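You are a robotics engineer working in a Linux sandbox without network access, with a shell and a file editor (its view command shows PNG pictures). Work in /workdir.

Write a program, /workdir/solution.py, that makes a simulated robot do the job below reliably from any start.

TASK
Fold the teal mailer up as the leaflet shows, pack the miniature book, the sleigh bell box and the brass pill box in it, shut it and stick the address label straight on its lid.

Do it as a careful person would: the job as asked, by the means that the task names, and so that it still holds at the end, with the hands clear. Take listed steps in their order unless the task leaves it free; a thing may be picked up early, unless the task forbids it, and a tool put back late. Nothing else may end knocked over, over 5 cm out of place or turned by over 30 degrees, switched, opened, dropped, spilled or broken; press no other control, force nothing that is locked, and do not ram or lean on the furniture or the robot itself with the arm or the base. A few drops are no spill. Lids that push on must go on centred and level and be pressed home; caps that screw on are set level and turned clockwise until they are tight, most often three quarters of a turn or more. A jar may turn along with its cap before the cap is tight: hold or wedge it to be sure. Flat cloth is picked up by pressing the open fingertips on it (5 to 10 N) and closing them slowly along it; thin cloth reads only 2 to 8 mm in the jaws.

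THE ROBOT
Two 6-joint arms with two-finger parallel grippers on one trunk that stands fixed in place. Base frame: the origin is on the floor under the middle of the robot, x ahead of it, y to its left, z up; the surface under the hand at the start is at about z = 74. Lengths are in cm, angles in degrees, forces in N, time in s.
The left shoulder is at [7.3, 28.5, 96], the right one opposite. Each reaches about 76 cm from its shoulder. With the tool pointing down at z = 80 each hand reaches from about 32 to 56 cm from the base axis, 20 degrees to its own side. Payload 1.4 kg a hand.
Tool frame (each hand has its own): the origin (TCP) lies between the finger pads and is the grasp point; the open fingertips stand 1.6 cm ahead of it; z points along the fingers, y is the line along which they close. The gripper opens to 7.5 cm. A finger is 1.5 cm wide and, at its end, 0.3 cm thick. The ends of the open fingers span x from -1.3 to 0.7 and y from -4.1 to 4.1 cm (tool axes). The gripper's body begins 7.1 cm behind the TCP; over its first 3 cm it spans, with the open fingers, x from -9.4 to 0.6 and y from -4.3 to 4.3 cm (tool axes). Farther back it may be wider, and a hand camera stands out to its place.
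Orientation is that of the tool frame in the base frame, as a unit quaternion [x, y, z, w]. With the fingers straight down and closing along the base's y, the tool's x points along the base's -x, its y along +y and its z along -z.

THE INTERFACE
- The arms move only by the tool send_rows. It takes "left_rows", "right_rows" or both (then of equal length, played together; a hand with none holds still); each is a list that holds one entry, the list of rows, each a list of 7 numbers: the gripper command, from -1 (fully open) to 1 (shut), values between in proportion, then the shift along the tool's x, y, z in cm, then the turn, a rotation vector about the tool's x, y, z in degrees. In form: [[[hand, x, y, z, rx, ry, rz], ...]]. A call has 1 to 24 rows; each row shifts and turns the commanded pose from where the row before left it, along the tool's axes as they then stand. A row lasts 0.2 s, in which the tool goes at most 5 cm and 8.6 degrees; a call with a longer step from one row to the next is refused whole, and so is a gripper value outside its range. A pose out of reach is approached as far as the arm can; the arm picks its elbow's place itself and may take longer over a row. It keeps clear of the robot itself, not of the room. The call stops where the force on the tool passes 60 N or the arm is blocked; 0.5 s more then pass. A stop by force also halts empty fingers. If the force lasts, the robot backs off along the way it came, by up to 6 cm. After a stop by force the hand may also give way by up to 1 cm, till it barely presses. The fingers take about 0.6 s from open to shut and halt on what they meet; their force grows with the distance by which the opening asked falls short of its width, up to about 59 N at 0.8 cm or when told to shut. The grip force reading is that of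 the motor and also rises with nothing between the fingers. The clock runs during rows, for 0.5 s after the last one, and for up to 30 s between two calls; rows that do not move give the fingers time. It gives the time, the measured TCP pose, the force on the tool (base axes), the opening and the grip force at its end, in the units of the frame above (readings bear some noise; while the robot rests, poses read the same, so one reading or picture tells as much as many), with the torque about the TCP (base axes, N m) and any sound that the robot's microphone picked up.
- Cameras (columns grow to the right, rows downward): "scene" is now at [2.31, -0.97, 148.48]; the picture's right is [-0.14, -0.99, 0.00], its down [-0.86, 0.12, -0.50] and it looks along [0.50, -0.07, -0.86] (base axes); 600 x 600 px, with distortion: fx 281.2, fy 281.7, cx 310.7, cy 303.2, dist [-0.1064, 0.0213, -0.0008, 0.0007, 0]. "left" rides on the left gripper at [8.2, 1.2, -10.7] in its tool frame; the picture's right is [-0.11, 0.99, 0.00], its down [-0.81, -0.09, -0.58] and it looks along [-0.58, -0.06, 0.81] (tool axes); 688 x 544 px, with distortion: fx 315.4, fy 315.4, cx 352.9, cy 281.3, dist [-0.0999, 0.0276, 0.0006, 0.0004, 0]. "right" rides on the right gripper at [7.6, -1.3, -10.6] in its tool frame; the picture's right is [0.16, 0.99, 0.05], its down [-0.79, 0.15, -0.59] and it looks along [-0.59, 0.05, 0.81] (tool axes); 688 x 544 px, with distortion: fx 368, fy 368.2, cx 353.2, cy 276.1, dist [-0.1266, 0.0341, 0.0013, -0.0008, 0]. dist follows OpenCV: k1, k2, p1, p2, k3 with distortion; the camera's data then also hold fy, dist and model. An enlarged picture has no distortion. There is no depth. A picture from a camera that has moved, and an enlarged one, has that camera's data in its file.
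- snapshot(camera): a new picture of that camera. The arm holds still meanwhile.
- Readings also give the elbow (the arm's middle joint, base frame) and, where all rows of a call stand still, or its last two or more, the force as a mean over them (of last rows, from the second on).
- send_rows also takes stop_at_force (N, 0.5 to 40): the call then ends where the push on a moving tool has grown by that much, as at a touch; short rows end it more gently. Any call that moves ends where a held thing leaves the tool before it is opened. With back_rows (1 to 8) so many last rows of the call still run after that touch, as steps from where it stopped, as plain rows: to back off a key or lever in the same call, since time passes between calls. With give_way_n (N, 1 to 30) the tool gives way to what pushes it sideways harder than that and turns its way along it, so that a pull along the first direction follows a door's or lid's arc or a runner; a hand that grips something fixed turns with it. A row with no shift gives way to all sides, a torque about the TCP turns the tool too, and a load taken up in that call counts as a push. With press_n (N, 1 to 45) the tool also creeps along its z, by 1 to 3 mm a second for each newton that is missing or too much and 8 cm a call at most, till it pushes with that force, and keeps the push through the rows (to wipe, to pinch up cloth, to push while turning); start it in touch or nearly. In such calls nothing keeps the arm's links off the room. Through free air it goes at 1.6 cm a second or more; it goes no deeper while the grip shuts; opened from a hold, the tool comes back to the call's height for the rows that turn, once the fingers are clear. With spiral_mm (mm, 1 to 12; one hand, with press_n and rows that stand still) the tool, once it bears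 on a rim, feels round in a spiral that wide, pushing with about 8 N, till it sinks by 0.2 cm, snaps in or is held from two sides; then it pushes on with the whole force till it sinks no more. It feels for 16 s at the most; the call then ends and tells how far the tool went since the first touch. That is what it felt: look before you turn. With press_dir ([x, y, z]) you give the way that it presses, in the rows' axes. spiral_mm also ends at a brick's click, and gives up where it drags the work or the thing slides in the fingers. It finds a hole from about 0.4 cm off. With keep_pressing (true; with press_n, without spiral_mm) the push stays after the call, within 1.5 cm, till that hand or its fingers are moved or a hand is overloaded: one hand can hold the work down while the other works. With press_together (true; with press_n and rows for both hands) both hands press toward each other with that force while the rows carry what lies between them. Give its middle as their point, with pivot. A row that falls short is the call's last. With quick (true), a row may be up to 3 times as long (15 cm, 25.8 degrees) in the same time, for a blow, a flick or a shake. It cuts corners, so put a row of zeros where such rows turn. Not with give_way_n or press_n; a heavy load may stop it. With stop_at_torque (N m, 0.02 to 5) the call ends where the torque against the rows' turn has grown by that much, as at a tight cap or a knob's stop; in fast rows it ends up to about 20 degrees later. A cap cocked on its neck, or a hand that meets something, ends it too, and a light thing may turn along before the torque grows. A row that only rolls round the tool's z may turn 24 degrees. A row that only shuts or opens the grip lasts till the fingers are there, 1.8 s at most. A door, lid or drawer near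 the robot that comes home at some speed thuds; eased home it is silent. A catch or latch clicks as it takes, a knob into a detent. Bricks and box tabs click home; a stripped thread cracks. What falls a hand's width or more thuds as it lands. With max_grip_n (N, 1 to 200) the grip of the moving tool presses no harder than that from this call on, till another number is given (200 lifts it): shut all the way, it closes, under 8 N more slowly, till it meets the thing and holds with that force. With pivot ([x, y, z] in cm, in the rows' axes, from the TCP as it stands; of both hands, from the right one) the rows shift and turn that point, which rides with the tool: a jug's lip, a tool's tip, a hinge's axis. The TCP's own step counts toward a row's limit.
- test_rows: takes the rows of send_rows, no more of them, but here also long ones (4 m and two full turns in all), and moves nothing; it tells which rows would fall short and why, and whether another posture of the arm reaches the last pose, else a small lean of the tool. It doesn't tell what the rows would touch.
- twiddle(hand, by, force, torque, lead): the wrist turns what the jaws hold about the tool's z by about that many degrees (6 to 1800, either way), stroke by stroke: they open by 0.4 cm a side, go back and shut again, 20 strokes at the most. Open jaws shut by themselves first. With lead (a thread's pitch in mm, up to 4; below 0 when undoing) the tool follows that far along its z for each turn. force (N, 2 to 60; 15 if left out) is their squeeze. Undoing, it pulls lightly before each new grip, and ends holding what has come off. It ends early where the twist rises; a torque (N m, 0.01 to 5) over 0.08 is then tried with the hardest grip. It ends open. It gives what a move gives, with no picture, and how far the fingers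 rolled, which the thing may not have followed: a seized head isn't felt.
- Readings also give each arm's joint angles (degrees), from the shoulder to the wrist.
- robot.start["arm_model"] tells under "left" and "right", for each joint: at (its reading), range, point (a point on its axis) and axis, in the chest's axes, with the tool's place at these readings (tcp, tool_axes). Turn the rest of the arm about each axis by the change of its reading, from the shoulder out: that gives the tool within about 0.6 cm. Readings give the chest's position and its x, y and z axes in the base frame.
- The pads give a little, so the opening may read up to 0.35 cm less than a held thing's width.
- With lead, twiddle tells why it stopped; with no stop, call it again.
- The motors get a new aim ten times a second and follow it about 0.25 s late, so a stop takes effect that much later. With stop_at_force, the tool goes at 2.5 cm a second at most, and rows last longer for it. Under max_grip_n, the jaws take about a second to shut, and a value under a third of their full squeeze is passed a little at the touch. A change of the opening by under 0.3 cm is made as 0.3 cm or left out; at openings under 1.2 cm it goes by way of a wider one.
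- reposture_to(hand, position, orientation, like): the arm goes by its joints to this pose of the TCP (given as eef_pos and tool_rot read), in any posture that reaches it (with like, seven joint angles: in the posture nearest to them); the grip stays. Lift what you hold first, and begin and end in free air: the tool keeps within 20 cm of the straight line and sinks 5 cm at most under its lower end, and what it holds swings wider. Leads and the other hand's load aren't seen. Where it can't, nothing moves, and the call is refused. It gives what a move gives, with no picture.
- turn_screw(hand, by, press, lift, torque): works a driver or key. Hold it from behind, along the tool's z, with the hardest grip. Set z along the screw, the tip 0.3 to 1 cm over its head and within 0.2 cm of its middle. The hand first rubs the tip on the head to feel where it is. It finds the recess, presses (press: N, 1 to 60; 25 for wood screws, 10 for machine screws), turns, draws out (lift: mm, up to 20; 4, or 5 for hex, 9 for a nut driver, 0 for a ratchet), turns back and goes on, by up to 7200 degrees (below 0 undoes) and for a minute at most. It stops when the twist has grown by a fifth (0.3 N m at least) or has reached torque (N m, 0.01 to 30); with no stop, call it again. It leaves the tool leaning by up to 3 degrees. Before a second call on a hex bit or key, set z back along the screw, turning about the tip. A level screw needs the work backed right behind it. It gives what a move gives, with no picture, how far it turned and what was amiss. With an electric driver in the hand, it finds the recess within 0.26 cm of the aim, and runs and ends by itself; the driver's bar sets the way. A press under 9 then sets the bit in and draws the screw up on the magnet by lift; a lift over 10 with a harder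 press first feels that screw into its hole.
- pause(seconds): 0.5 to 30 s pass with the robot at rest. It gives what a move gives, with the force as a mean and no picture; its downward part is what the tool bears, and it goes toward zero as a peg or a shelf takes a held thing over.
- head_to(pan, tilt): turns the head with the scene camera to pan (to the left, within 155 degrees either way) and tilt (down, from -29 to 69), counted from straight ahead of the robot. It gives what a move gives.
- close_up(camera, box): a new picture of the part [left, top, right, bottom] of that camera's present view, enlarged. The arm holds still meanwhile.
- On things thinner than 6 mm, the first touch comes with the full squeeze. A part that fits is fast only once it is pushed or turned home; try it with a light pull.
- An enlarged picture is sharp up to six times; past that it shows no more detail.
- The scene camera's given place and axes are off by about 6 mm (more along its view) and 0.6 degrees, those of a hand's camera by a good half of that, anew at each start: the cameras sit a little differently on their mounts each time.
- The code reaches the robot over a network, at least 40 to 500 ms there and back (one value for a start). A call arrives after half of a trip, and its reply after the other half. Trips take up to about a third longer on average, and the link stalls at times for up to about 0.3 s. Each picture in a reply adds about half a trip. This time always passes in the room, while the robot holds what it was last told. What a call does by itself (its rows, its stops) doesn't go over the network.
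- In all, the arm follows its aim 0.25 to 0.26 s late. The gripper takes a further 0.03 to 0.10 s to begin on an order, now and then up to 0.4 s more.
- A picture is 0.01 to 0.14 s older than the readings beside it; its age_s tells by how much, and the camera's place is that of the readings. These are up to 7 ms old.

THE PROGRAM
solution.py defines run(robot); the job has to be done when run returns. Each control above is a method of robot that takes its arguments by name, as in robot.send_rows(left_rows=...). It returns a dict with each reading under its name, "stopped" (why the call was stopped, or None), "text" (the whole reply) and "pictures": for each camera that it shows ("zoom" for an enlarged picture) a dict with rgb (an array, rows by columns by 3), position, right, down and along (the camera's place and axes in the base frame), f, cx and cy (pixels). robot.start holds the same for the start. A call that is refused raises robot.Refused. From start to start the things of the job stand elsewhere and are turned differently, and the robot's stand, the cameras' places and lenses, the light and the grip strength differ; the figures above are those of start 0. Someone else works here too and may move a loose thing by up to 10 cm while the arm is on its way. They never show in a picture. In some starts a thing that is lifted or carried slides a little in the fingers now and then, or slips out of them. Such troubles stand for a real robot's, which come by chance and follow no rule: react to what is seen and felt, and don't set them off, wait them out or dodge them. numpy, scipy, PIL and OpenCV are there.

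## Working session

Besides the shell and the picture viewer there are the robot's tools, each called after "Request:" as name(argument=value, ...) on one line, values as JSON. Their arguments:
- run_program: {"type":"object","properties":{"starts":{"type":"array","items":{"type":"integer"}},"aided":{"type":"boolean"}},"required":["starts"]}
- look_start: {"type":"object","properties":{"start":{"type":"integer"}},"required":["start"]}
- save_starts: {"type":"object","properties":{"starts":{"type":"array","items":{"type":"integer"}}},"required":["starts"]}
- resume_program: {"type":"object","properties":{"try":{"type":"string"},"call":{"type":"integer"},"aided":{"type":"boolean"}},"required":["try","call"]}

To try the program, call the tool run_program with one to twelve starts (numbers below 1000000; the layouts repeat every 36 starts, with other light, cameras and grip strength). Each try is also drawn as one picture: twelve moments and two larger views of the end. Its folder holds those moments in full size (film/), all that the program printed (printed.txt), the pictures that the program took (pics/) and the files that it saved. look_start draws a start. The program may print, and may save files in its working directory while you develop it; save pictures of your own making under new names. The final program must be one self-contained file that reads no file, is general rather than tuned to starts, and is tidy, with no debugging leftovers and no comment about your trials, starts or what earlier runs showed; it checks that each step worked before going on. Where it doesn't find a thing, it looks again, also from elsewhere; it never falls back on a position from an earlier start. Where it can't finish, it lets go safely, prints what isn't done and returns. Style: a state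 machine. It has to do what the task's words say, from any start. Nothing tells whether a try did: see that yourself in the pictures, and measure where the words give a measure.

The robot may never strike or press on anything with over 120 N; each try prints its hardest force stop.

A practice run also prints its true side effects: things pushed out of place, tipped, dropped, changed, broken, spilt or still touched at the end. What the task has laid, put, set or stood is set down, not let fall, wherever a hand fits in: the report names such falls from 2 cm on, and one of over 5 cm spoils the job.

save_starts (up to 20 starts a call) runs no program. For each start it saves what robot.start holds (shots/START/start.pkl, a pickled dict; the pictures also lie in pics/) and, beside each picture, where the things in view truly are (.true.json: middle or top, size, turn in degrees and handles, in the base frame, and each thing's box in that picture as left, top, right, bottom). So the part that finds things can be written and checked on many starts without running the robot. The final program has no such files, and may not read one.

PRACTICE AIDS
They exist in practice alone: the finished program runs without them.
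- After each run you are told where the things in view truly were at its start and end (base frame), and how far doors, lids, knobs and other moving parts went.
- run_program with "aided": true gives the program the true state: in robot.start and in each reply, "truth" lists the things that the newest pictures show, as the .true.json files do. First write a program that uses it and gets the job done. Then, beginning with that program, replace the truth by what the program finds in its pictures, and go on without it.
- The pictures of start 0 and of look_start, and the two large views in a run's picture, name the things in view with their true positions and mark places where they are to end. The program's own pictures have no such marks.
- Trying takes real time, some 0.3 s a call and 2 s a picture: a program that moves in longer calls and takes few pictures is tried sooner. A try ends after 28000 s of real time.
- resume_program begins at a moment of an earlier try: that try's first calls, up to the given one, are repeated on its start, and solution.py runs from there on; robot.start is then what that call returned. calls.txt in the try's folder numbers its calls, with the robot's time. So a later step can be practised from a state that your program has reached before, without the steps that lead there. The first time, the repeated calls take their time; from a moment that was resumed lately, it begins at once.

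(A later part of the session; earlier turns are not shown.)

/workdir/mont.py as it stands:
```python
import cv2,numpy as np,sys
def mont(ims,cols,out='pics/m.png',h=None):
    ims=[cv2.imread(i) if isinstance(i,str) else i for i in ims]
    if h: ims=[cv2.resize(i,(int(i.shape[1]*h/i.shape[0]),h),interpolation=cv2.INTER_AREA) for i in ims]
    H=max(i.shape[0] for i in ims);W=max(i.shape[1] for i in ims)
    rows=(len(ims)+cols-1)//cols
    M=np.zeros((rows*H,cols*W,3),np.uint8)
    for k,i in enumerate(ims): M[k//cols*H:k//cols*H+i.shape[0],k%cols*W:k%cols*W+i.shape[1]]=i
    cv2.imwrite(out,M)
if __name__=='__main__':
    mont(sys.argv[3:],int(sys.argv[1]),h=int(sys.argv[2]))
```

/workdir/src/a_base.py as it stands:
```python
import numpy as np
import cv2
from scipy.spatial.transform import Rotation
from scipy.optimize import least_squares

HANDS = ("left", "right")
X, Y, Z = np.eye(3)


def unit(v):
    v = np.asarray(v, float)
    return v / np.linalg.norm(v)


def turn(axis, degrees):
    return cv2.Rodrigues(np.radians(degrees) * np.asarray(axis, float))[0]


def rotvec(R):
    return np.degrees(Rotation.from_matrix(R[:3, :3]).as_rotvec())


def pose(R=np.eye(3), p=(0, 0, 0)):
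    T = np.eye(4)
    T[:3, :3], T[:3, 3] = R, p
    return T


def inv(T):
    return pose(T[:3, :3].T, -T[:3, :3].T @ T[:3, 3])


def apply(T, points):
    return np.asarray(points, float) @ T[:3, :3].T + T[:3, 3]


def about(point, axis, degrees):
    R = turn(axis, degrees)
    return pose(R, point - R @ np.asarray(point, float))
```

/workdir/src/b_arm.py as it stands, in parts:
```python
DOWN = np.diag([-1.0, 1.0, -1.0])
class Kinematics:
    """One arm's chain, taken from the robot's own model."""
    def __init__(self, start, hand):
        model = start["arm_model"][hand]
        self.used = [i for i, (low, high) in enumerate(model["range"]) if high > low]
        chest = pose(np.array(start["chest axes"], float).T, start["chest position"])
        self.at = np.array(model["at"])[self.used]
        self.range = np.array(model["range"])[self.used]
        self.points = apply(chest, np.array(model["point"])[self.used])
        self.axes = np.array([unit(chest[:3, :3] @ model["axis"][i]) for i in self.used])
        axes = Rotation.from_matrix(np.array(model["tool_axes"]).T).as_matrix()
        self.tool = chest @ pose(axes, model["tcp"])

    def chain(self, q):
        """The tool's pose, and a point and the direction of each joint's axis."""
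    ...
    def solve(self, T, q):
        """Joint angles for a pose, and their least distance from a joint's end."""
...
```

View /workdir/pics/m.png

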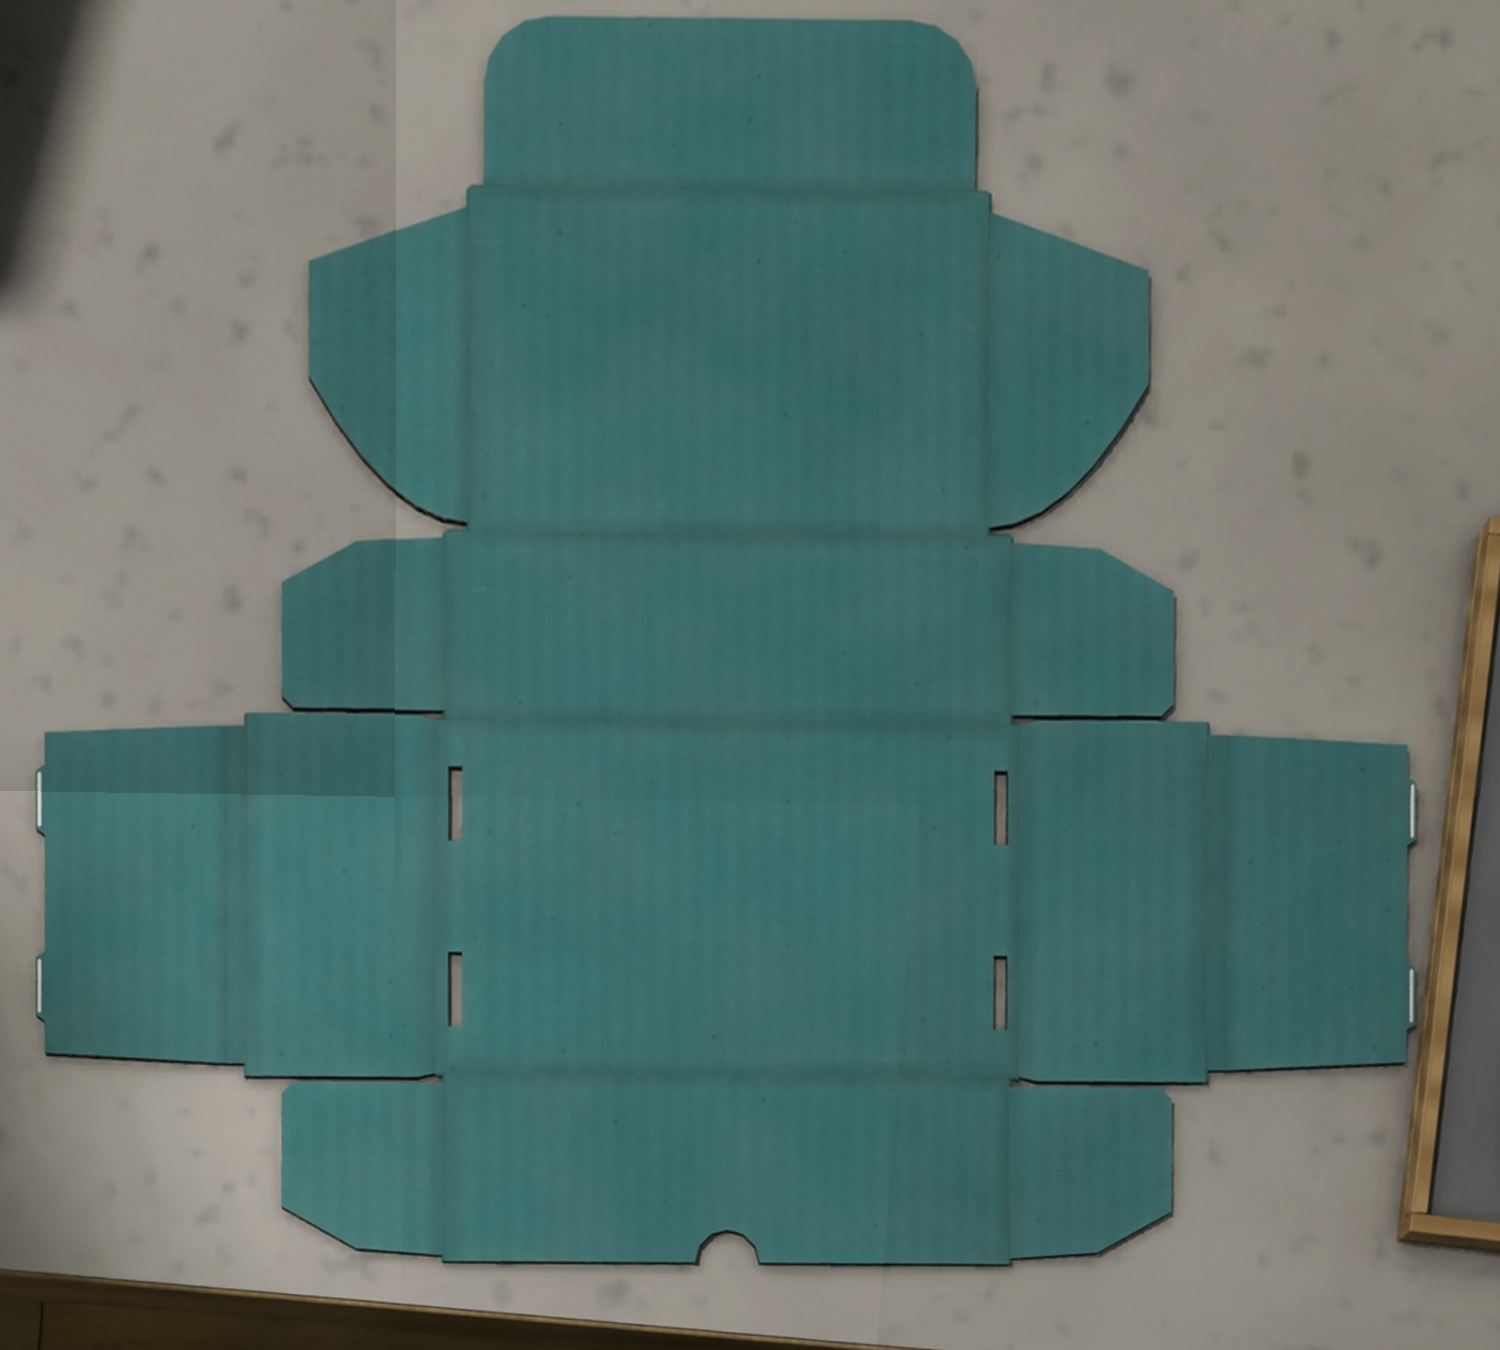

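```bash
cd /workdir; cat > src/c_model.py <<'E'


# The mailer's frame: x to its right, y toward the lid, z up from the table under its floor.
CARD = 0.3
HALF_LONG, HALF_WIDE, HIGH = 9.82, 5.9, 6.31
EAR_X, WING_X, ROLL = 9.49, 8.72, 0.67
LID_Y, TUCK_Y = 12.23, 23.66


def mirrored(points, sx=1, sy=1):
    return [(sx * x, sy * y) for x, y in points]


def cut_pattern():
    """Each panel's parent, a point on its crease, the way it extends, and its outline."""
    def across(points):
        return points + mirrored(points, sx=-1)[::-1]

    def along(points):
        return points + mirrored(points, sy=-1)[::-1]

    top, inner = HALF_LONG + HIGH, HALF_LONG + HIGH + ROLL
    ear = [(EAR_X, 6.3), (14.5, 6.3), (14.9, 6.7), (14.9, 10.4), (12.42, 11.76), (EAR_X, 11.93)]
    wing = [(WING_X, 12.47), (9.55, 12.6), (10.4, 12.97), (11.2, 13.55), (12.1, 14.45), (13.05, 15.7),
            (14.05, 17.27), (14.05, 21.1), (WING_X, 22.95)]
    panels = {
        "floor": (None, (0, 0), Y, across([(HALF_LONG, -HALF_WIDE), (HALF_LONG, HALF_WIDE)])),
        "front": ("floor", (0, -HALF_WIDE), -Y,
                  across([(0.3, -11.1), (0.85, -11.5), (1.05, -12.14), (EAR_X, -12.14), (EAR_X, -HALF_WIDE)])),
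        "back": ("floor", (0, HALF_WIDE), Y, across([(EAR_X, HALF_WIDE), (EAR_X, LID_Y)])),
        "lid": ("back", (0, LID_Y), Y, across([(WING_X, LID_Y), (WING_X, TUCK_Y)])),
        "tuck": ("lid", (0, TUCK_Y), Y,
                 across([(8.22, TUCK_Y), (8.22, 26.95), (8.04, 27.87), (7.52, 28.65), (6.74, 29.17), (5.82, 29.35)])),
    }
    for s in (-1, 1):
        panels["outer", s] = ("floor", (s * HALF_LONG, 0), s * X,
                              mirrored(along([(HALF_LONG, HALF_WIDE), (10.4, 6.05), (top, 6.05)]), s))
        panels["top", s] = (("outer", s), (s * top, 0), s * X, mirrored(along([(top, 5.63), (inner, 5.61)]), s))
        panels["inner", s] = (("top", s), (s * inner, 0), s * X, mirrored(along([(inner, 5.61), (22.8, 5.33)]), s))
        panels["front ear", s] = ("front", (s * EAR_X, 0), s * X, mirrored(ear, s, -1))
        panels["back ear", s] = ("back", (s * EAR_X, 0), s * X, mirrored(ear, s))
        panels["wing", s] = ("lid", (s * WING_X, 0), s * X, mirrored(wing, s))
    return panels


PANELS = cut_pattern()
SLOTS = [mirrored([(8.88, 1.86), (9.36, 1.86), (9.36, 4.33), (8.88, 4.33)], sx, sy)
         for sx in (-1, 1) for sy in (-1, 1)]


def folded(angles):
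    """For each panel, the motion that takes it from the flat blank to its folded place."""
    places = {}
    for name, (parent, crease, outward, _) in PANELS.items():
        places[name] = np.eye(4) if parent is None else places[parent] @ about(
            np.array([*crease, CARD / 2]), (outward[1], -outward[0], 0), angles.get(name, 0.0))
    return places


class Picture:
    """A picture with its camera's lens and pose."""

    def __init__(self, data):
        self.rgb = np.asarray(data["rgb"])
        axes = Rotation.from_matrix(np.array([data["right"], data["down"], data["along"]]).T).as_matrix()
        self.T = pose(axes, data["position"])
        self.focal = np.array([data["f"], data.get("fy", data["f"])])
        self.centre = np.array([data["cx"], data["cy"]])
        self.dist = np.array(data.get("dist", np.zeros(5)), float)

    def pixels(self, points):
        """Pixels of points that are given in the camera's own frame."""
        depth = np.maximum(points[..., 2], 0.05)
        x, y = points[..., 0] / depth, points[..., 1] / depth
        k1, k2, p1, p2, _ = self.dist
        r = np.minimum(x * x + y * y, 4.0)
        gain = 1 + k1 * r + k2 * r * r
        bent = np.stack([x * gain + 2 * p1 * x * y + p2 * (r + 2 * x * x),
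                         y * gain + 2 * p2 * x * y + p1 * (r + 2 * y * y)], -1)
        return np.clip(bent * self.focal + self.centre, -2e4, 2e4)

    def project(self, points):
        return self.pixels(apply(inv(self.T), points))

    def rays(self, pixels):
        flat = (np.asarray(pixels, float).reshape(-1, 1, 2) - self.centre) / self.focal
        flat = cv2.undistortPoints(flat, np.eye(3), self.dist).reshape(-1, 2)
        return np.c_[flat, np.ones(len(flat))] @ self.T[:3, :3].T

    def on_level(self, pixels, z):
        rays = self.rays(pixels)
        return self.T[:3, 3] + rays * ((z - self.T[2, 3]) / rays[:, 2:])

    def shows(self, pixels, margin=2):
        size = np.array(self.rgb.shape[1::-1])
        return ((pixels >= margin) & (pixels <= size - 1 - margin)).all(-1)


def sample(image, pixels):
    pixels = pixels.astype(np.float32)
    return cv2.remap(image, pixels[..., 0], pixels[..., 1], cv2.INTER_LINEAR, borderMode=cv2.BORDER_REPLICATE)
E
cat > cal1.py <<'E'
import pickle,sys
for f in ('a_base','b_arm','c_model'): exec(open(f'src/{f}.py').read())
from mont import mont
np.set_printoptions(precision=2,suppress=True,linewidth=200)
P=[];N=[]
polys=[np.array(p[3],'f4') for p in PANELS.values()]
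for poly in polys:
    sg=np.sign(cv2.contourArea(poly,True))
    for a,b in zip(poly,np.roll(poly,-1,0)):
        L=np.linalg.norm(b-a);n=sg*np.array([b[1]-a[1],a[0]-b[0]])/L;k=max(1,int(L/.5))
        for t in (np.arange(k)+.5)/k:
            p=a+(b-a)*t
            if all(cv2.pointPolygonTest(q,tuple(map(float,p+n*e)),False)<0 for q in polys for e in (.1,.7)): P.append([*p,CARD]);N.append([*n,0])
P=np.array(P);N=np.array(N);TN=np.cross(Z,N)
def twist(x): return pose(turn(x[3:6],1),x[:3])
def fit(pic,C):
    f=cv2.GaussianBlur(pic.rgb.astype('f4'),(0,0),.7)
    teal=((f[...,1]+f[...,2])/2-f[...,0]);rel=teal/(f.sum(-1)/3+15)
    for w in (45,30,20,10,6,4,3):
        uv=pic.pixels(apply(C,P));t=pic.pixels(apply(C,P+.01*TN))-uv;n=np.c_[t[:,1],-t[:,0]];n/=np.linalg.norm(n,axis=1)[:,None]+1e-9
        n*=np.sign(((pic.pixels(apply(C,P+.01*N))-uv)*n).sum(1))[:,None]
        s=np.arange(-w-3,w+3.01,.5);pts=uv[:,None]+s[None,:,None]*n[:,None]
        a=sample(teal,pts);r=sample(rel,pts);br=sample(f[...,0],pts);ok=pic.shows(pts)
        g=(a[:,4:-8]-a[:,8:-4]);good=(r[:,:-12]>.25)&(r[:,12:]<.2)&ok[:,12:]&ok[:,:-12]&((br[:,12:]>br[:,:-12]*1.1)|(w<5))
        k=np.argmax(g*good*np.exp(-.5*(s[6:-6]/w)**2*(w>5)),1);i=np.arange(len(k));m=(g*good)[i,k]>4
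        k=np.clip(k,1,g.shape[1]-2);den=g[i,k-1]-2*g[i,k]+g[i,k+1];off=s[6:-6][k]+.5*np.clip(.5*(g[i,k-1]-g[i,k+1])/np.minimum(den,-1e-3),-1,1)
        if m.sum()<30: return None
        tg=(uv+off[:,None]*n)[m]
        R=least_squares(lambda x:((pic.pixels(apply(twist(x)@C,P[m]))-tg)*n[m]).sum(1),np.zeros(6),loss='cauchy',f_scale=w/8)
        C=twist(R.x)@C
    sd=np.sqrt(np.diag(np.linalg.inv(R.jac.T@R.jac)))*.5
    return C,(abs(R.fun)<.7).sum(),np.median(abs(R.fun)),sd,(P[m],tg,n[m])
def rd(r,h): return pose(Rotation.from_quat(r[h+'_tool_rot']).as_matrix(), r[h+'_eef_pos'])
if __name__=='__main__':
  for run in sys.argv[1:]:
    d=pickle.load(open(f'runs/{run}/exp2.pkl','rb'));ims=[];out=[]
    for h,r in d['cal']:
        t=[t for t in r['truth'] if t['name']=='teal mailer'][0]
        M=pose(turn(Z,t['yaw']),np.array(t['centre'])-[0,0,.15]);pic=Picture(r['pictures'][h])
        o=fit(pic,inv(pic.T)@M)
        if o is None or o[1]<80: continue
        C=o[0];T=rd(r,h);true=M@inv(C)@inv(pic.T)@T
        q=np.array(r[h+'_joint angles'])[[0,1,3,4,5,6]];F=Kinematics(d['start'],h).chain(q)[0]
        if run==sys.argv[1]: print(h[0],q.round().astype(int),'dp',true[:3,3]-T[:3,3],'tool',rotvec(inv(T)@true).round(1),o[1],'%.2f %.2f'%(o[2],o[3][:3].max()),'fk',F[:3,3]-T[:3,3],t['centre'][:2])
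        out.append((h,q,T,true,o[3],t,pic.T))
        im=pic.rgb[...,::-1].copy()
        for p in pic.pixels(apply(C,P)): cv2.circle(im,tuple(map(int,p.round())),1,(0,0,255),-1)
        ims.append(im)
    mont(ims[:12],4,h=300);pickle.dump(out,open(f'runs/{run}/cal.pkl','wb'))
E
python3 cal1.py 005_start75 005_start39 005_start3
```

```text
Traceback (most recent call last):
  File "/workdir/cal1.py", line 42, in <module>
    C=o[0];T=rd(r,h);true=M@inv(C)@inv(pic.T)@T
             ~~^^^^^
  File "/workdir/cal1.py", line 33, in rd
    def rd(r,h): return pose(Rotation.from_quat(r[h+'_tool_rot']).as_matrix(), r[h+'_eef_pos'])
                                                ~^^^^^^^^^^^^^^^
KeyError: 'right_tool_rot'
```

View /workdir/pics/m.png

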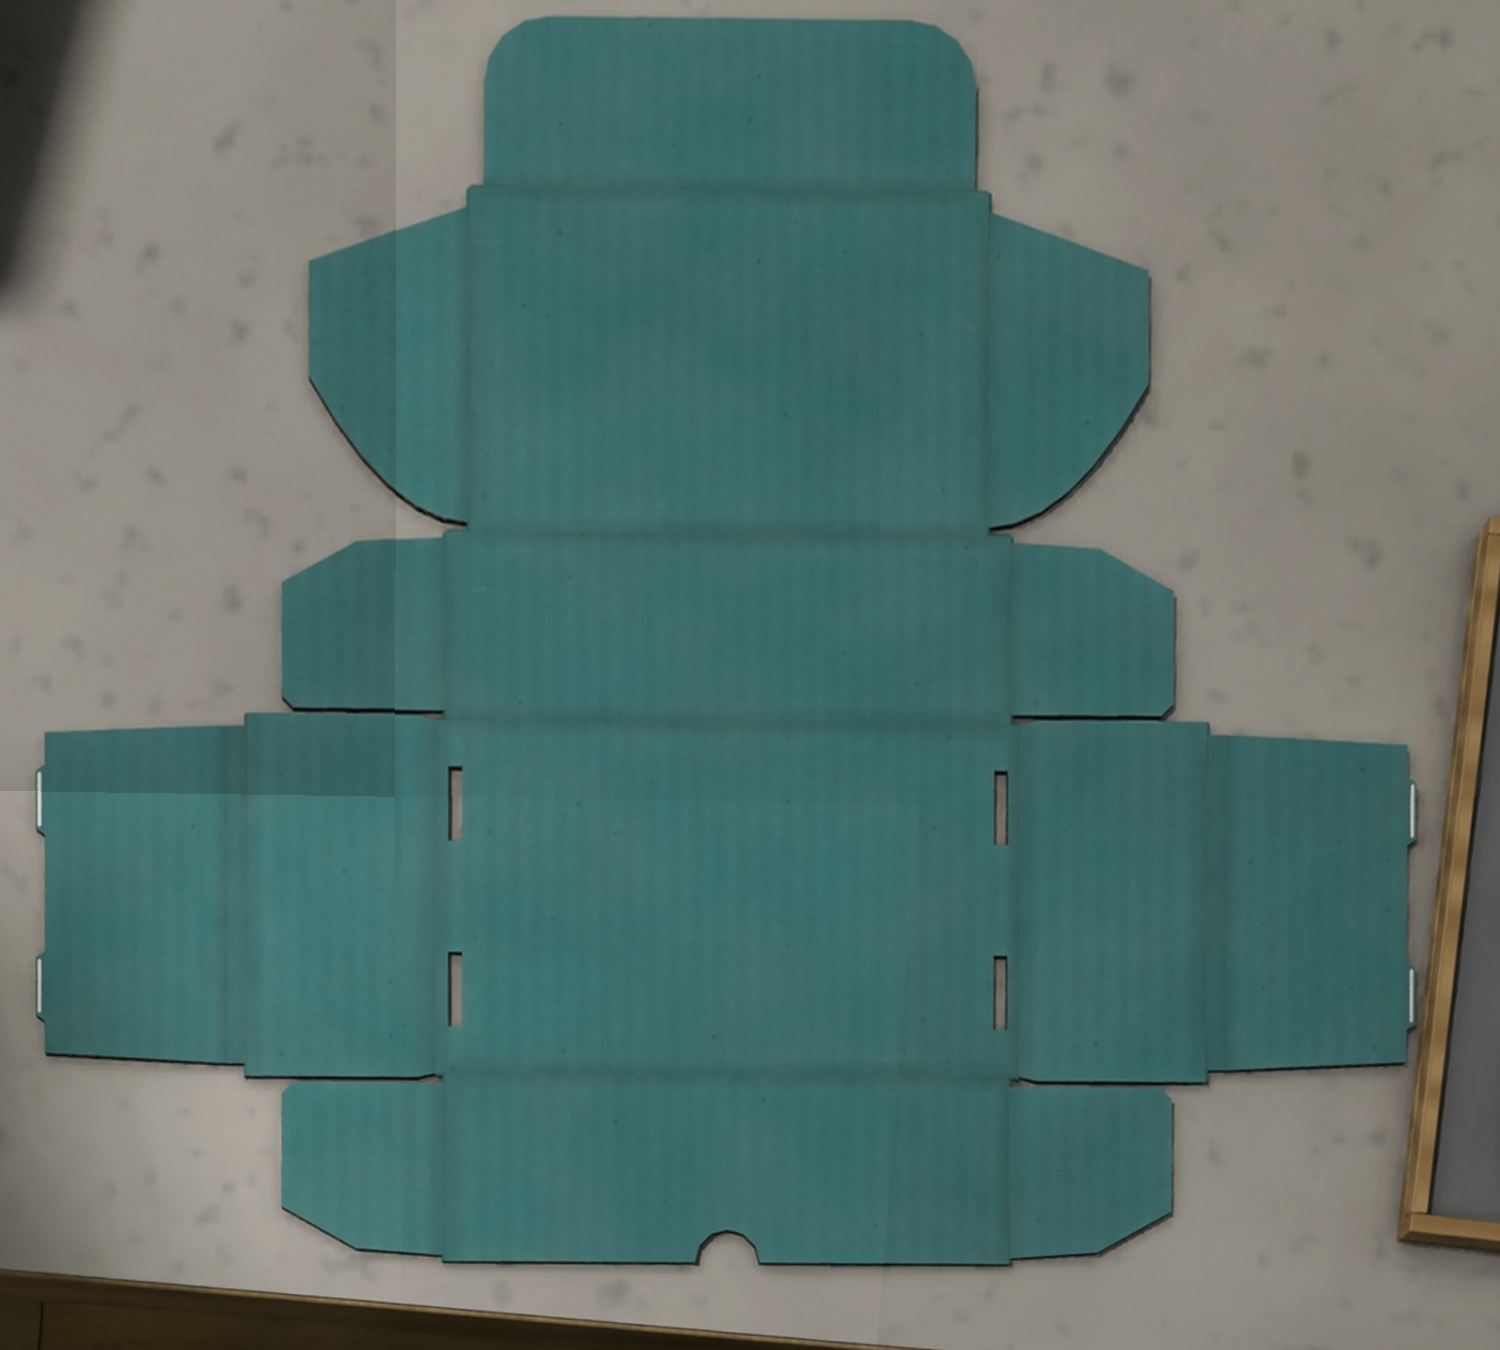

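```bash
cd /workdir; python3 - <<'E'
s=open('cal1.py').read()
s=s.replace("T=rd(r,h);true","T=pic.T@inv(Picture(d['start']['pictures'][h]).T)@rd(d['start'],h);true")
s=s.replace("q=np.array(r[h+'_joint angles'])[[0,1,3,4,5,6]];F=Kinematics(d['start'],h).chain(q)[0]","K=Kinematics(d['start'],h);q=K.solve(T,K.at)[0]").replace("'fk',F[:3,3]-T[:3,3],","")
open('cal1.py','w').write(s)
E
python3 cal1.py 005_start75 005_start39 005_start3
```

```text
r [ 28  -9 136  25  91 -35] dp [-1.22  0.2   0.83] tool [ 3.  -3.2 -0.6] 266 0.11 0.03 [39.1, -5.6]
r [ 39  10 135  15 119 -52] dp [-1.44  0.19  0.95] tool [ 3.3 -1.5  1.6] 212 0.13 0.03 [39.1, -5.6]
r [ 31   8 124  26 102  15] dp [-1.38  1.07  0.67] tool [-0.8 -4.5  0.1] 228 0.13 0.05 [39.1, -5.6]
r [ 26  32 100  29  84 -40] dp [-1.12  0.09  0.83] tool [ 3.4 -2.6 -1.3] 198 0.16 0.03 [39.1, -5.6]
r [ 35  56  49  66  99 -20] dp [-1.2   0.48  0.43] tool [ 1.9 -3.7  0.1] 158 0.16 0.06 [39.1, -5.6]
r [  3  39 104  44  64  16] dp [-1.01  0.33  0.36] tool [-0.7 -4.4 -3. ] 224 0.12 0.02 [39.1, -5.6]
r [ 41  34  89  41 114   7] dp [-1.55  0.95  0.39] tool [ 0.1 -4.   1.2] 156 0.09 0.04 [39.1, -5.6]
r [ 12  11 119  35  63  20] dp [-1.29  0.49  0.63] tool [-0.9 -4.2 -3.1] 229 0.12 0.03 [39.1, -5.6]
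r [ 14  44  69  79  60 -20] dp [-0.94 -0.04 -0.08] tool [ 2.2 -3.7 -3.1] 201 0.14 0.04 [39.1, -5.6]
r [ 38  37  83  64 103 -64] dp [-0.79  0.39  0.58] tool [ 4.  -0.7  0.6] 221 0.20 0.03 [39.1, -5.6]
r [ 25  63  41  88  80 -31] dp [ 0.   0.  -0.3] tool [ 2.9 -3.4 -1. ] 200 0.18 0.02 [39.1, -5.6]
r [  6  29 105  36  82 -29] dp [-1.08  0.05  0.65] tool [ 2.7 -3.5 -1.3] 184 0.12 0.02 [39.1, -5.6]
r [  22   20  139   -8  120 -116] dp [-1.34 -0.07  2.06] tool [3.  2.9 1.7] 116 0.17 0.04 [39.1, -5.6]
r [  22   18  140   -6  116 -118] dp [-1.28  0.02  2.06] tool [3.2 3.  1.3] 140 0.14 0.04 [39.1, -5.6]
r [ 23  28 107  37 129 -89] dp [-1.39  0.33  1.38] tool [3.4 1.1 2.4] 132 0.13 0.05 [39.1, -5.6]
r [ 24  40  82  43 102 -24] dp [-1.33  0.56  0.65] tool [ 2.3 -3.6  0.1] 148 0.11 0.05 [39.1, -5.6]
r [ 38  49  91  32 158  35] dp [-1.65  0.97 -0.22] tool [-0.8 -1.7  3.6] 113 0.08 0.07 [39.1, -5.6]
r [  40   50  145  -52  154 -112] dp [-2.17  0.05  1.99] tool [1.6 1.9 3.4] 107 0.12 0.08 [39.1, -5.6]
r [ 30  63  66  50 130 -83] dp [-1.2   0.33  1.18] tool [3.3 0.6 2.4] 110 0.15 0.05 [39.3, -5.6]
r [  18   28  118    6  116 -109] dp [-1.29 -0.04  1.95] tool [3.4 2.4 1.3] 139 0.15 0.04 [39.3, -5.6]
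l [ 42  30 106  35  85 -64] dp [0.56 0.51 0.17] tool [ 0.1 -0.2  1.1] 166 0.16 0.02 [39.3, -5.6]
l [ 44  56  56  47 101  48] dp [-0.36  0.75 -0.24] tool [-0.2  0.5  1.5] 154 0.10 0.06 [39.3, -5.6]
l [ 36  67  47  79 105 -55] dp [0.54 0.01 0.1 ] tool [ 0.1 -0.7  1. ] 184 0.19 0.02 [39.3, -5.6]
l [ 35  74  33  88 102 -48] dp [0.56 0.09 0.12] tool [ 0.2 -0.7  1. ] 202 0.17 0.02 [39.3, -5.6]
l [  34   27  120   13   85 -118] dp [ 0.3  -0.05  0.35] tool [-0.2 -0.7  1.4] 198 0.17 0.01 [39.3, -5.6]
l [  34   27  120   13   85 -118] dp [ 0.3  -0.05  0.35] tool [-0.2 -0.7  1.4] 197 0.17 0.01 [39.3, -5.6]
l [ 49  34 109  23 118 -64] dp [0.37 0.41 0.2 ] tool [ 0.3 -0.3  1.4] 204 0.16 0.02 [39.3, -5.6]
l [ 47  43  91  47  91 -16] dp [0.36 0.58 0.13] tool [ 0.  -0.   1.3] 158 0.14 0.02 [39.3, -5.6]
l [ 36  22 103  26  81 -83] dp [0.24 0.2  0.24] tool [ 0.2 -0.4  1.6] 195 0.15 0.03 [39.3, -5.6]
l [ 41  47  75  74  74 -52] dp [ 0.84  0.34 -0.05] tool [-0.3 -0.5  0.8] 104 0.14 0.03 [39.3, -5.6]
l [ 41  44  68  48  90 -33] dp [0.2  0.68 0.02] tool [0.3 0.1 1.3] 188 0.16 0.04 [39.3, -5.6]
l [ 40  39  73  63  72 -99] dp [0.53 0.01 0.07] tool [ 0.1 -0.4  1.3] 166 0.12 0.08 [39.3, -5.6]
l [ 44  35  97  51  98 -73] dp [0.61 0.2  0.14] tool [ 0.3 -0.6  1. ] 152 0.19 0.03 [39.3, -5.6]
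l [ 46  56  57  68  76 -62] dp [ 0.81  0.45 -0.07] tool [-0.  -0.2  0.9] 127 0.13 0.12 [39.3, -5.6]
l [ 65  30 104  43 106 -48] dp [ 0.46  0.43 -0.03] tool [0.5 0.1 1.4] 131 0.16 0.03 [39.3, -5.6]
l [ 65  40 100  34  98 -63] dp [0.65 0.44 0.03] tool [0.7 0.2 1.5] 93 0.12 0.08 [39.3, -5.6]
l [ 25  30 105  33  73 -58] dp [0.42 0.54 0.19] tool [ 0.1 -0.5  1.1] 239 0.16 0.01 [39.3, -5.6]
l [ 38  19 115  22  88 -95] dp [0.32 0.14 0.25] tool [ 0.1 -0.6  1.4] 216 0.16 0.02 [39.3, -5.6]
l [ 44  45  89  27 106 -88] dp [0.38 0.28 0.21] tool [ 0.2 -0.5  1.5] 196 0.18 0.02 [39.3, -5.6]
l [40 50 63 47 65 20] dp [-0.11  0.88 -0.26] tool [-0.1  0.8  1.5] 152 0.13 0.07 [39.3, -5.6]
l [  49   36  104   12  104 -103] dp [ 0.15 -0.01  0.11] tool [ 0.1 -0.8  1.9] 173 0.15 0.02 [39.3, -5.6]
l [ 49  27 105  21  88 -61] dp [0.43 0.62 0.03] tool [0.3 0.  1.5] 154 0.14 0.08 [39.3, -5.6]
```

```bash
cd /workdir; cat > cal2.py <<'E'
from cal1 import *
for run in ('005_start75','005_start39','005_start3'):
  st=pickle.load(open(f'runs/{run}/exp2.pkl','rb'))['start'];D0=pickle.load(open(f'runs/{run}/cal.pkl','rb'))
  for h in HANDS:
    D=[d for d in D0 if d[0]==h and d[4][:3].max()<.075];D=[d for d in D if d[5]['centre']==D[len(D)//3][5]['centre']]
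    K=Kinematics(st,h);mount=inv(D[0][2])@D[0][6]
    def grav(q):
        T,p,a=K.chain(q);tau=np.zeros(6)
        for m,c,last in ((1.4,(p[1]+p[2])/2,1),(1.,(p[2]+p[3])/2,2),(.45,p[4],3),(.4,p[5],4),(.6,apply(T,[-4,0,-9]),5)):
            for j in range(last+1): tau[j]+=np.cross(c-p[j],[0,0,-.098*m])@a[j]
        return tau
    G=[grav(d[1]) for d in D]
    for name,pr in (('joints+cam+yaw',[3]*6+[.4]*6+[.1,.1,.1,.01,.01,.5]+[1e-3]*6+[1e-3]*6),('+grav',[3]*6+[.4]*6+[.1,.1,.1,.01,.01,.5]+[.5]*6+[1e-3]*6),('+base',[3]*6+[.4]*6+[.5]*6+[.5]*6+[1e-3]*6),('+gain',[3]*6+[.4]*6+[.1,.1,.1,.01,.01,.5]+[.5]*6+[1]*6)):
        def err(x):
            return np.array([np.r_[(E:=pose(p=[39,-5,74])@twist(x[12:18])@pose(p=[-39,5,-74])@K.chain(d[1]+x[:6]+x[18:24]*g+x[24:30]*(d[1]-K.at)/50)[0]@mount@twist(x[6:12])@inv(mount))[:3,3]-d[3][:3,3],rotvec(E@inv(d[3]))] for d,g in zip(D,G)])
        R=least_squares(lambda x:np.r_[(err(x)/[.05,.05,.05,.15,.15,.15]).ravel(),x/pr],np.zeros(30))
        print(run,h,len(D),name,'rms',err(R.x).std(0),'off',R.x[:6].round(1), R.x[18:24] if name=='+grav' else R.x[6:12] if name[0]=='j' else '')
E
python3 cal2.py
```

```text
005_start75 left 18 joints+cam+yaw rms [0.09 0.1  0.09 0.22 0.16 0.25] off [-0.3  0.   0.8 -0.4 -0.5 -1.3] [ 0.32  0.08 -0.57 -0.07  0.31  0.16]
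005_start75 left 18 +grav rms [0.07 0.1  0.09 0.18 0.12 0.25] off [-0.4 -0.7  0.6 -0.4 -0.5 -1.3] [-0.    0.04  0.04  0.52  0.48 -0.12]
005_start75 left 18 +base rms [0.06 0.09 0.02 0.07 0.1  0.15] off [-0.4 -0.1  0.7 -0.2 -1.3 -1.2] 
005_start75 left 18 +gain rms [0.07 0.09 0.08 0.16 0.12 0.26] off [-0.4 -0.8  0.3 -0.3 -0.6 -1.3] 
005_start75 right 17 joints+cam+yaw rms [0.18 0.14 0.12 0.11 0.15 0.19] off [ 1.6 -0.6  1.7 -5.9  0.8 -0.8] [ 0.39 -0.11 -0.99  0.17  0.32  0.13]
005_start75 right 17 +grav rms [0.15 0.14 0.08 0.13 0.2  0.19] off [ 1.6 -3.   2.  -5.5  0.9 -0.8] [0.   0.15 0.02 0.56 0.41 0.02]
005_start75 right 17 +base rms [0.15 0.12 0.07 0.11 0.14 0.14] off [ 0.4 -1.7  1.9 -5.4  0.4 -0.6] 
005_start75 right 17 +gain rms [0.14 0.13 0.07 0.14 0.19 0.19] off [ 1.5 -1.2  2.6 -6.6  0.8 -0.7] 
005_start39 left 17 joints+cam+yaw rms [0.08 0.1  0.1  0.25 0.15 0.24] off [-0.4 -0.   1.1 -0.7 -0.5 -1.8] [ 0.4   0.04 -0.04  0.18  0.22  0.15]
005_start39 left 17 +grav rms [0.07 0.09 0.1  0.23 0.12 0.24] off [-0.4 -0.7  1.  -0.5 -0.5 -1.8] [ 0.    0.04  0.02  0.42  0.41 -0.18]
005_start39 left 17 +base rms [0.06 0.08 0.03 0.09 0.08 0.12] off [-0.6  0.2  0.7 -0.5 -1.2 -1.7] 
005_start39 left 17 +gain rms [0.07 0.08 0.09 0.21 0.12 0.24] off [-0.4 -1.2  0.9 -0.5 -0.5 -1.6] 
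005_start39 right 16 joints+cam+yaw rms [0.17 0.12 0.12 0.14 0.14 0.19] off [ 1.6 -0.6  1.6 -5.8  0.7 -1. ] [ 0.41  0.16  0.51  0.01  0.04 -0.11]
005_start39 right 16 +grav rms [0.14 0.12 0.08 0.12 0.19 0.19] off [ 1.6 -2.8  2.  -5.5  0.8 -0.9] [0.   0.15 0.02 0.57 0.49 0.05]
005_start39 right 16 +base rms [0.14 0.11 0.06 0.1  0.13 0.14] off [ 0.5 -1.7  1.8 -5.5  0.4 -0.7] 
005_start39 right 16 +gain rms [0.13 0.12 0.07 0.13 0.21 0.18] off [ 1.4 -1.2  2.9 -6.5  0.8 -0.9] 
005_start3 left 17 joints+cam+yaw rms [0.07 0.1  0.1  0.22 0.12 0.22] off [-0.3 -0.1  0.8 -0.3 -0.5 -1.5] [ 0.49  0.21  0.18 -0.38  0.   -0.08]
005_start3 left 17 +grav rms [0.05 0.09 0.09 0.2  0.13 0.22] off [-0.3 -0.7  0.4 -0.4 -0.5 -1.5] [ 0.    0.03  0.08  0.41  0.19 -0.12]
005_start3 left 17 +base rms [0.05 0.08 0.03 0.11 0.1  0.12] off [-0.3 -0.1  0.6 -0.3 -1.2 -1.5] 
005_start3 left 17 +gain rms [0.05 0.08 0.09 0.18 0.13 0.21] off [ 0.1 -1.   0.3 -0.2 -0.6 -1.5] 
005_start3 right 18 joints+cam+yaw rms [0.18 0.13 0.13 0.12 0.15 0.19] off [ 1.6 -0.7  1.6 -5.6  0.7 -1.1] [ 0.09  0.14  0.65  0.26 -0.56 -0.43]
005_start3 right 18 +grav rms [0.14 0.13 0.08 0.15 0.21 0.19] off [ 1.6 -3.1  2.1 -5.3  0.8 -1.1] [0.   0.16 0.01 0.54 0.35 0.02]
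005_start3 right 18 +base rms [0.14 0.11 0.06 0.12 0.14 0.13] off [ 0.4 -1.6  1.7 -5.4  0.4 -0.9] 
005_start3 right 18 +gain rms [0.13 0.12 0.07 0.15 0.2  0.19] off [ 1.5 -1.3  2.7 -6.4  0.8 -1. ] 
```

```bash
cd /workdir; cat > exp3.py <<'E'
import pickle,time,os
def rd(r,h): return pose(Rotation.from_quat(r[h+'_tool_rot']).as_matrix(), r[h+'_eef_pos'])
LOG=open('log.txt','w')
def log(*a): print(*a,file=LOG,flush=True)
def run(robot):
    r=robot.start
    log(os.getcwd(),os.path.exists('/workdir/src'))
    cmd={h:rd(r,h) for h in HANDS};K={h:Kinematics(r,h) for h in HANDS};Q={h:K[h].solve(cmd[h],K[h].at)[0] for h in HANDS}
    def go(h,T,g=1,**kw):
        q,m=K[h].solve(T,Q[h]);assert m>1,(q,T)
        n=int(max(np.linalg.norm(T[:3,3]-cmd[h][:3,3])/4,np.linalg.norm(rotvec(inv(T)@cmd[h]))/8))+1
        while 1:
            P=[cmd[h]]+[K[h].chain(Q[h]+(q-Q[h])*i/n)[0] for i in range(1,n+1)]
            R=np.array([[g,*(D:=inv(a)@b)[:3,3],*rotvec(D)] for a,b in zip(P,P[1:])])
            if np.linalg.norm(R[:,1:4],axis=1).max()<4.5 and np.linalg.norm(R[:,4:],axis=1).max()<8.4: break
            n+=1
        for i in range(0,n,24): r=robot.send_rows(**{h+'_rows':[R[i:i+24].tolist()]},**kw)
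        cmd[h]=P[-1];Q[h]=q
        if r['stopped']: log(r['text'])
        r['cmd']=cmd[h];r['qcmd']=q
        return r
    park={'left':pose(DOWN,[30,40,95]),'right':pose(DOWN,[30,-40,95])}
    for h in HANDS: go(h,park[h])
    c=[t for t in robot.start['truth'] if t['name']=='teal mailer'][0]['centre']
    robot.head_to(pan=0,tilt=62)
    data={'start':robot.start,'cal':[],'scene':robot.close_up(camera='scene',box=[180,170,420,410])}
    rng=np.random.default_rng(0)
    for h,s in (('right',-1),('left',1)):
        k=0
        while k<36:
            T=pose(turn(Z,-s*rng.uniform(-60,120))@turn(X,rng.uniform(-35,35))@turn(Y,rng.uniform(-20,35))@DOWN,[c[0]+rng.uniform(-12,15),c[1]+s*rng.uniform(-5,18),rng.uniform(82,89)])
            if K[h].solve(T,K[h].at)[1]<6: continue
            ray=T[:3,:3]@[-.3,0,.95];o=apply(T,[8,0,-10.7]);hit=o+ray*(74-o[2])/ray[2]
            if np.linalg.norm(hit[:2]-c[:2]-[4,0])>13: continue
            r=go(h,T,g=(1,-1,0)[k%3]);k+=1
            data['cal'].append((h,r,robot.snapshot(camera=h)))
        go(h,park[h])
    pickle.dump(data,open('exp3.pkl','wb'))
    go('right',pose(DOWN,[40,-8,86]),-1);go('left',pose(turn(Z,-90)@turn(Y,-45)@DOWN,[40,20,86]),-1)
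    data['grip']=[]
    for a in (0,90):
        r=go('right',pose(turn(Z,a)@DOWN,[40,-8,83]),-1)
        data['grip'].append((r,robot.close_up(camera='left',box=[260,180,460,380])))
    go('left',park['left'])
    for a in (0,90):
        r=go('right',pose(turn(Z,40)@turn(Y,-110)@DOWN@turn(Z,a),[45,5,110]),-1)
        data['grip'].append((r,robot.close_up(camera='scene',box=[240,150,480,390])))
    pickle.dump(data,open('exp3.pkl','wb'))
    h='right';R=turn(Z,40)@DOWN
    go(h,pose(R,[*c[:2],90]))
    for z in (79,78,77,76.5,76,75.5,75,74.5,74,73.5,73,73,73,74,75,76,77,78,79):
        r=go(h,pose(R,[*c[:2],z]));log(z,np.round(rd(r,h)[:3,3]-cmd[h][:3,3],2),np.round(rotvec(rd(r,h)@inv(cmd[h])),1),r[h+'_contact_force'])
E
cat src/a_base.py src/b_arm.py exp3.py > solution.py
```

```text
(no output)
```

Request:
run_program(starts=[15,29], aided=true)

```text
start 15: the program crashed; ended at 195 s after 113 calls; force stops 0; side effects: none; picture: runs/006_start15/film.png
truly, at the start (base frame, cm): teal mailer middle [42.3, 0.6, 74.4], turned -102.0 degrees; miniature book middle [30.2, -32.8, 75.7], turned 15.0 degrees; teal mailer inside top [42.7, 0.6, 74.5], turned -102.0 degrees; sleigh bell box middle [31.5, -45.4, 75.8], turned -6.0 degrees; brass pill box middle [34.5, -39.5, 75.7], turned -63.0 degrees; address label middle [44.6, 35.9, 81.7], turned -89.0 degrees; order tray middle [32.0, -39.6, 74.9], turned -169.0 degrees; teal mailer right inner wall middle [38.1, -18.8, 74.4], turned to 0.0 degrees (shut 90.0, open 0.0); label feeder middle [48.3, 35.9, 78.0], turned -89.0 degrees; teal mailer right wall top middle [38.8, -15.5, 74.4], turned to 0.0 degrees (shut 90.0, open 0.0); teal mailer right front ear middle [31.0, -9.3, 74.4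], turned to -0.0 degrees (shut 90.0, open 0.0); teal mailer right outer wall middle [39.6, -12.1, 74.4], turned to -0.0 degrees (shut 90.0, open 0.0); teal mailer left inner wall middle [46.5, 20.1, 74.4], turned to 0.0 degrees (shut 90.0, open 0.0); teal mailer right back ear middle [48.5, -13.1, 74.4], turned to 0.0 degrees (shut 90.0, open 0.0); teal mailer left front ear middle [36.2, 14.4, 74.4], turned to -0.0 degrees (shut 90.0, open 0.0); mailing carton left flap middle [62.1, 33.3, 83.6], turned to 7.0 degrees (shut -90.0, open 60.0)
truly, at the end (base frame, cm): teal mailer middle [42.3, 0.6, 74.4], turned -102.0 degrees; miniature book middle [30.2, -32.8, 75.7], turned 15.0 degrees; teal mailer inside top [42.7, 0.6, 74.5], turned -102.0 degrees; sleigh bell box middle [31.5, -45.4, 75.8], turned -6.0 degrees; brass pill box middle [34.5, -39.5, 75.7], turned -63.0 degrees; address label middle [44.6, 35.9, 81.7], turned -89.0 degrees; teal mailer left outer wall middle [45.1, 13.4, 74.4], turned to -0.0 degrees (shut 90.0, open 0.0); teal mailer left wall top middle [45.8, 16.8, 74.4], turned to 0.0 degrees (shut 90.0, open 0.0); teal mailer left inner wall middle [46.5, 20.1, 74.4], turned to 0.0 degrees (shut 90.0, open 0.0); teal mailer left back ear middle [53.6, 10.6, 74.4], turned to 0.0 degrees (shut 90.0, open 0.0); teal mailer left front ear middle [36.2, 14.4, 74.4], turned to -0.0 degrees (shut 90.0, open 0.0); teal mailer front wall middle [33.5, 2.6, 74.4], turned to 0.0 degrees (shut 90.0, open 0.0); teal mailer back wall middle [51.2, -1.3, 74.4], turned to -0.0 degrees (shut 90.0, open 0.0); teal mailer left lid wing middle [62.3, 7.6, 74.4], turned to 0.0 degrees (shut 90.0, open 0.0); order tray middle [32.0, -39.6, 74.9], turned -169.0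 degrees; mailing carton front flap middle [62.3, 22.5, 84.0], turned to 6.0 degrees (shut -90.0, open 60.0)
truly, parts that move: teal mailer right inner wall turns from 90 (shut) to 0 (open) degrees: 0 at the start, 0 to 0 on the way, 0 at the end; teal mailer right wall top turns from 90 (shut) to 0 (open) degrees: 0 at the start, 0 to 0 on the way, 0 at the end; teal mailer right front ear turns from 90 (shut) to 0 (open) degrees: -0 at the start, -0 to -0 on the way, -0 at the end; teal mailer right outer wall turns from 90 (shut) to 0 (open) degrees: -0 at the start, -0 to -0 on the way, -0 at the end; teal mailer left inner wall turns from 90 (shut) to 0 (open) degrees: 0 at the start, 0 to 0 on the way, 0 at the end; teal mailer right back ear turns from 90 (shut) to 0 (open) degrees: 0 at the start, 0 to 0 on the way, 0 at the end; teal mailer left front ear turns from 90 (shut) to 0 (open) degrees: -0 at the start, -0 to -0 on the way, -0 at the end; mailing carton left flap turns from -90 (shut) to 60 (open) degrees: 7 at the start, 7 to 7 on the way, 7 at the end
Traceback (most recent call last):
  File "solution.py", line 114, in run
    r=go(h,T,g=(1,-1,0)[k%3]);k+=1
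  File "solution.py", line 89, in go
    q,m=K[h].solve(T,Q[h]);assert m>1,(q,T)
                                  ^^^
AssertionError: (array([ 35.0491511 ,  -1.01101278, 151.17968669,  -4.62676767,
        74.59842857, 277.05634943]), array([[ 0.58859654,  0.75302594,  0.2941191 , 32.40046918],
       [ 0.75585708, -0.38355553, -0.53062721, 11.21448069],
       [-0.28676505,  0.53463735, -0.79493944, 83.52611631],
       [ 0.        ,  0.        ,  0.        ,  1.        ]]))

start 29: the program crashed; ended at 84 s after 58 calls; force stops 0; side effects: none; picture: runs/006_start29/film.png
truly, at the start (base frame, cm): teal mailer middle [38.4, -2.0, 74.1], turned -72.0 degrees; miniature book middle [54.2, -46.3, 75.4], turned 114.0 degrees; teal mailer inside top [38.8, -1.8, 74.2], turned -72.0 degrees; sleigh bell box middle [51.2, -33.0, 75.5], turned 13.0 degrees; brass pill box middle [51.8, -40.6, 75.4], turned 155.0 degrees; address label middle [38.7, 34.6, 81.4], turned -67.0 degrees; label feeder middle [42.2, 36.0, 77.7], turned -67.0 degrees; teal mailer left inner wall middle [32.2, 17.0, 74.1], turned to 0.0 degrees (shut 90.0, open 0.0); mailing carton back flap middle [59.8, 34.7, 83.7], turned to 4.0 degrees (shut -90.0, open 60.0); teal mailer left wall top middle [33.3, 13.7, 74.1], turned to 0.0 degrees (shut 90.0, open 0.0); mailing carton right flap middle [62.5, 45.0, 83.3], turned to 5.0 degrees (shut -90.0, open 60.0); teal mailer left outer wall middle [34.4, 10.4, 74.1], turned to -0.0 degrees (shut 90.0, open 0.0); teal mailer left back ear middle [43.1, 12.3, 74.1], turned to 0.0 degrees (shut 90.0, open 0.0); order tray middle [52.9, -39.4, 74.6], turned 27.0 degrees; teal mailer left front ear middle [26.2, 6.8, 74.1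], turned to -0.0 degrees (shut 90.0, open 0.0); teal mailer left lid wing middle [52.1, 14.2, 74.1], turned to 0.0 degrees (shut 90.0, open 0.0)
truly, at the end (base frame, cm): teal mailer middle [38.4, -2.0, 74.1], turned -72.0 degrees; teal mailer inside top [38.8, -1.8, 74.2], turned -72.0 degrees; sleigh bell box middle [51.2, -33.0, 75.5], turned 13.0 degrees; brass pill box middle [51.8, -40.6, 75.4], turned 155.0 degrees; address label middle [38.7, 34.6, 81.4], turned -67.0 degrees; teal mailer right outer wall middle [42.5, -14.3, 74.1], turned to -0.0 degrees (shut 90.0, open 0.0); teal mailer right wall top middle [43.6, -17.6, 74.1], turned to 0.0 degrees (shut 90.0, open 0.0); teal mailer right inner wall middle [44.7, -20.9, 74.1], turned to 0.0 degrees (shut 90.0, open 0.0); teal mailer right back ear middle [50.7, -10.7, 74.1], turned to 0.0 degrees (shut 90.0, open 0.0); teal mailer right front ear middle [33.8, -16.3, 74.1], turned to -0.0 degrees (shut 90.0, open 0.0); teal mailer back wall middle [47.1, 0.9, 74.1], turned to -0.0 degrees (shut 90.0, open 0.0); teal mailer front wall middle [29.9, -4.8, 74.1], turned to 0.0 degrees (shut 90.0, open 0.0); teal mailer right lid wing middle [59.0, -6.8, 74.1], turned to 0.0 degrees (shut 90.0, open 0.0); label feeder middle [42.2, 36.0, 77.7], turned -67.0 degrees; teal mailer lid middle [55.5, 3.7, 74.1], turned to -0.0 degrees (shut 90.0, open 0.0); teal mailer left outer wall middle [34.4, 10.4, 74.1], turned to -0.0 degrees (shut 90.0, open 0.0)
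truly, parts that move: teal mailer left inner wall turns from 90 (shut) to 0 (open) degrees: 0 at the start, 0 to 0 on the way, 0 at the end; mailing carton back flap turns from -90 (shut) to 60 (open) degrees: 4 at the start, 4 to 4 on the way, 4 at the end; teal mailer left wall top turns from 90 (shut) to 0 (open) degrees: 0 at the start, 0 to 0 on the way, 0 at the end; mailing carton right flap turns from -90 (shut) to 60 (open) degrees: 5 at the start, 5 to 5 on the way, 5 at the end; teal mailer left outer wall turns from 90 (shut) to 0 (open) degrees: -0 at the start, -0 to -0 on the way, -0 at the end; teal mailer left back ear turns from 90 (shut) to 0 (open) degrees: 0 at the start, 0 to 0 on the way, 0 at the end; teal mailer left front ear turns from 90 (shut) to 0 (open) degrees: -0 at the start, -0 to -0 on the way, -0 at the end; teal mailer left lid wing turns from 90 (shut) to 0 (open) degrees: 0 at the start, 0 to 0 on the way, 0 at the end
Traceback (most recent call last):
  File "solution.py", line 114, in run
    r=go(h,T,g=(1,-1,0)[k%3]);k+=1
  File "solution.py", line 89, in go
    q,m=K[h].solve(T,Q[h]);assert m>1,(q,T)
                                  ^^^
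AssertionError: (array([ 13.47900452,  98.81342769, -24.16227436, 111.75509224,
        69.71907385,  56.0185268 ]), array([[ -0.6899908 ,   0.70041159,  -0.18258235,  47.88034589],
       [  0.63463818,   0.70671381,   0.31271389, -10.53628779],
       [  0.3480619 ,   0.09989598,  -0.93213395,  82.91401141],
       [  0.        ,   0.        ,   0.        ,   1.        ]]))
```

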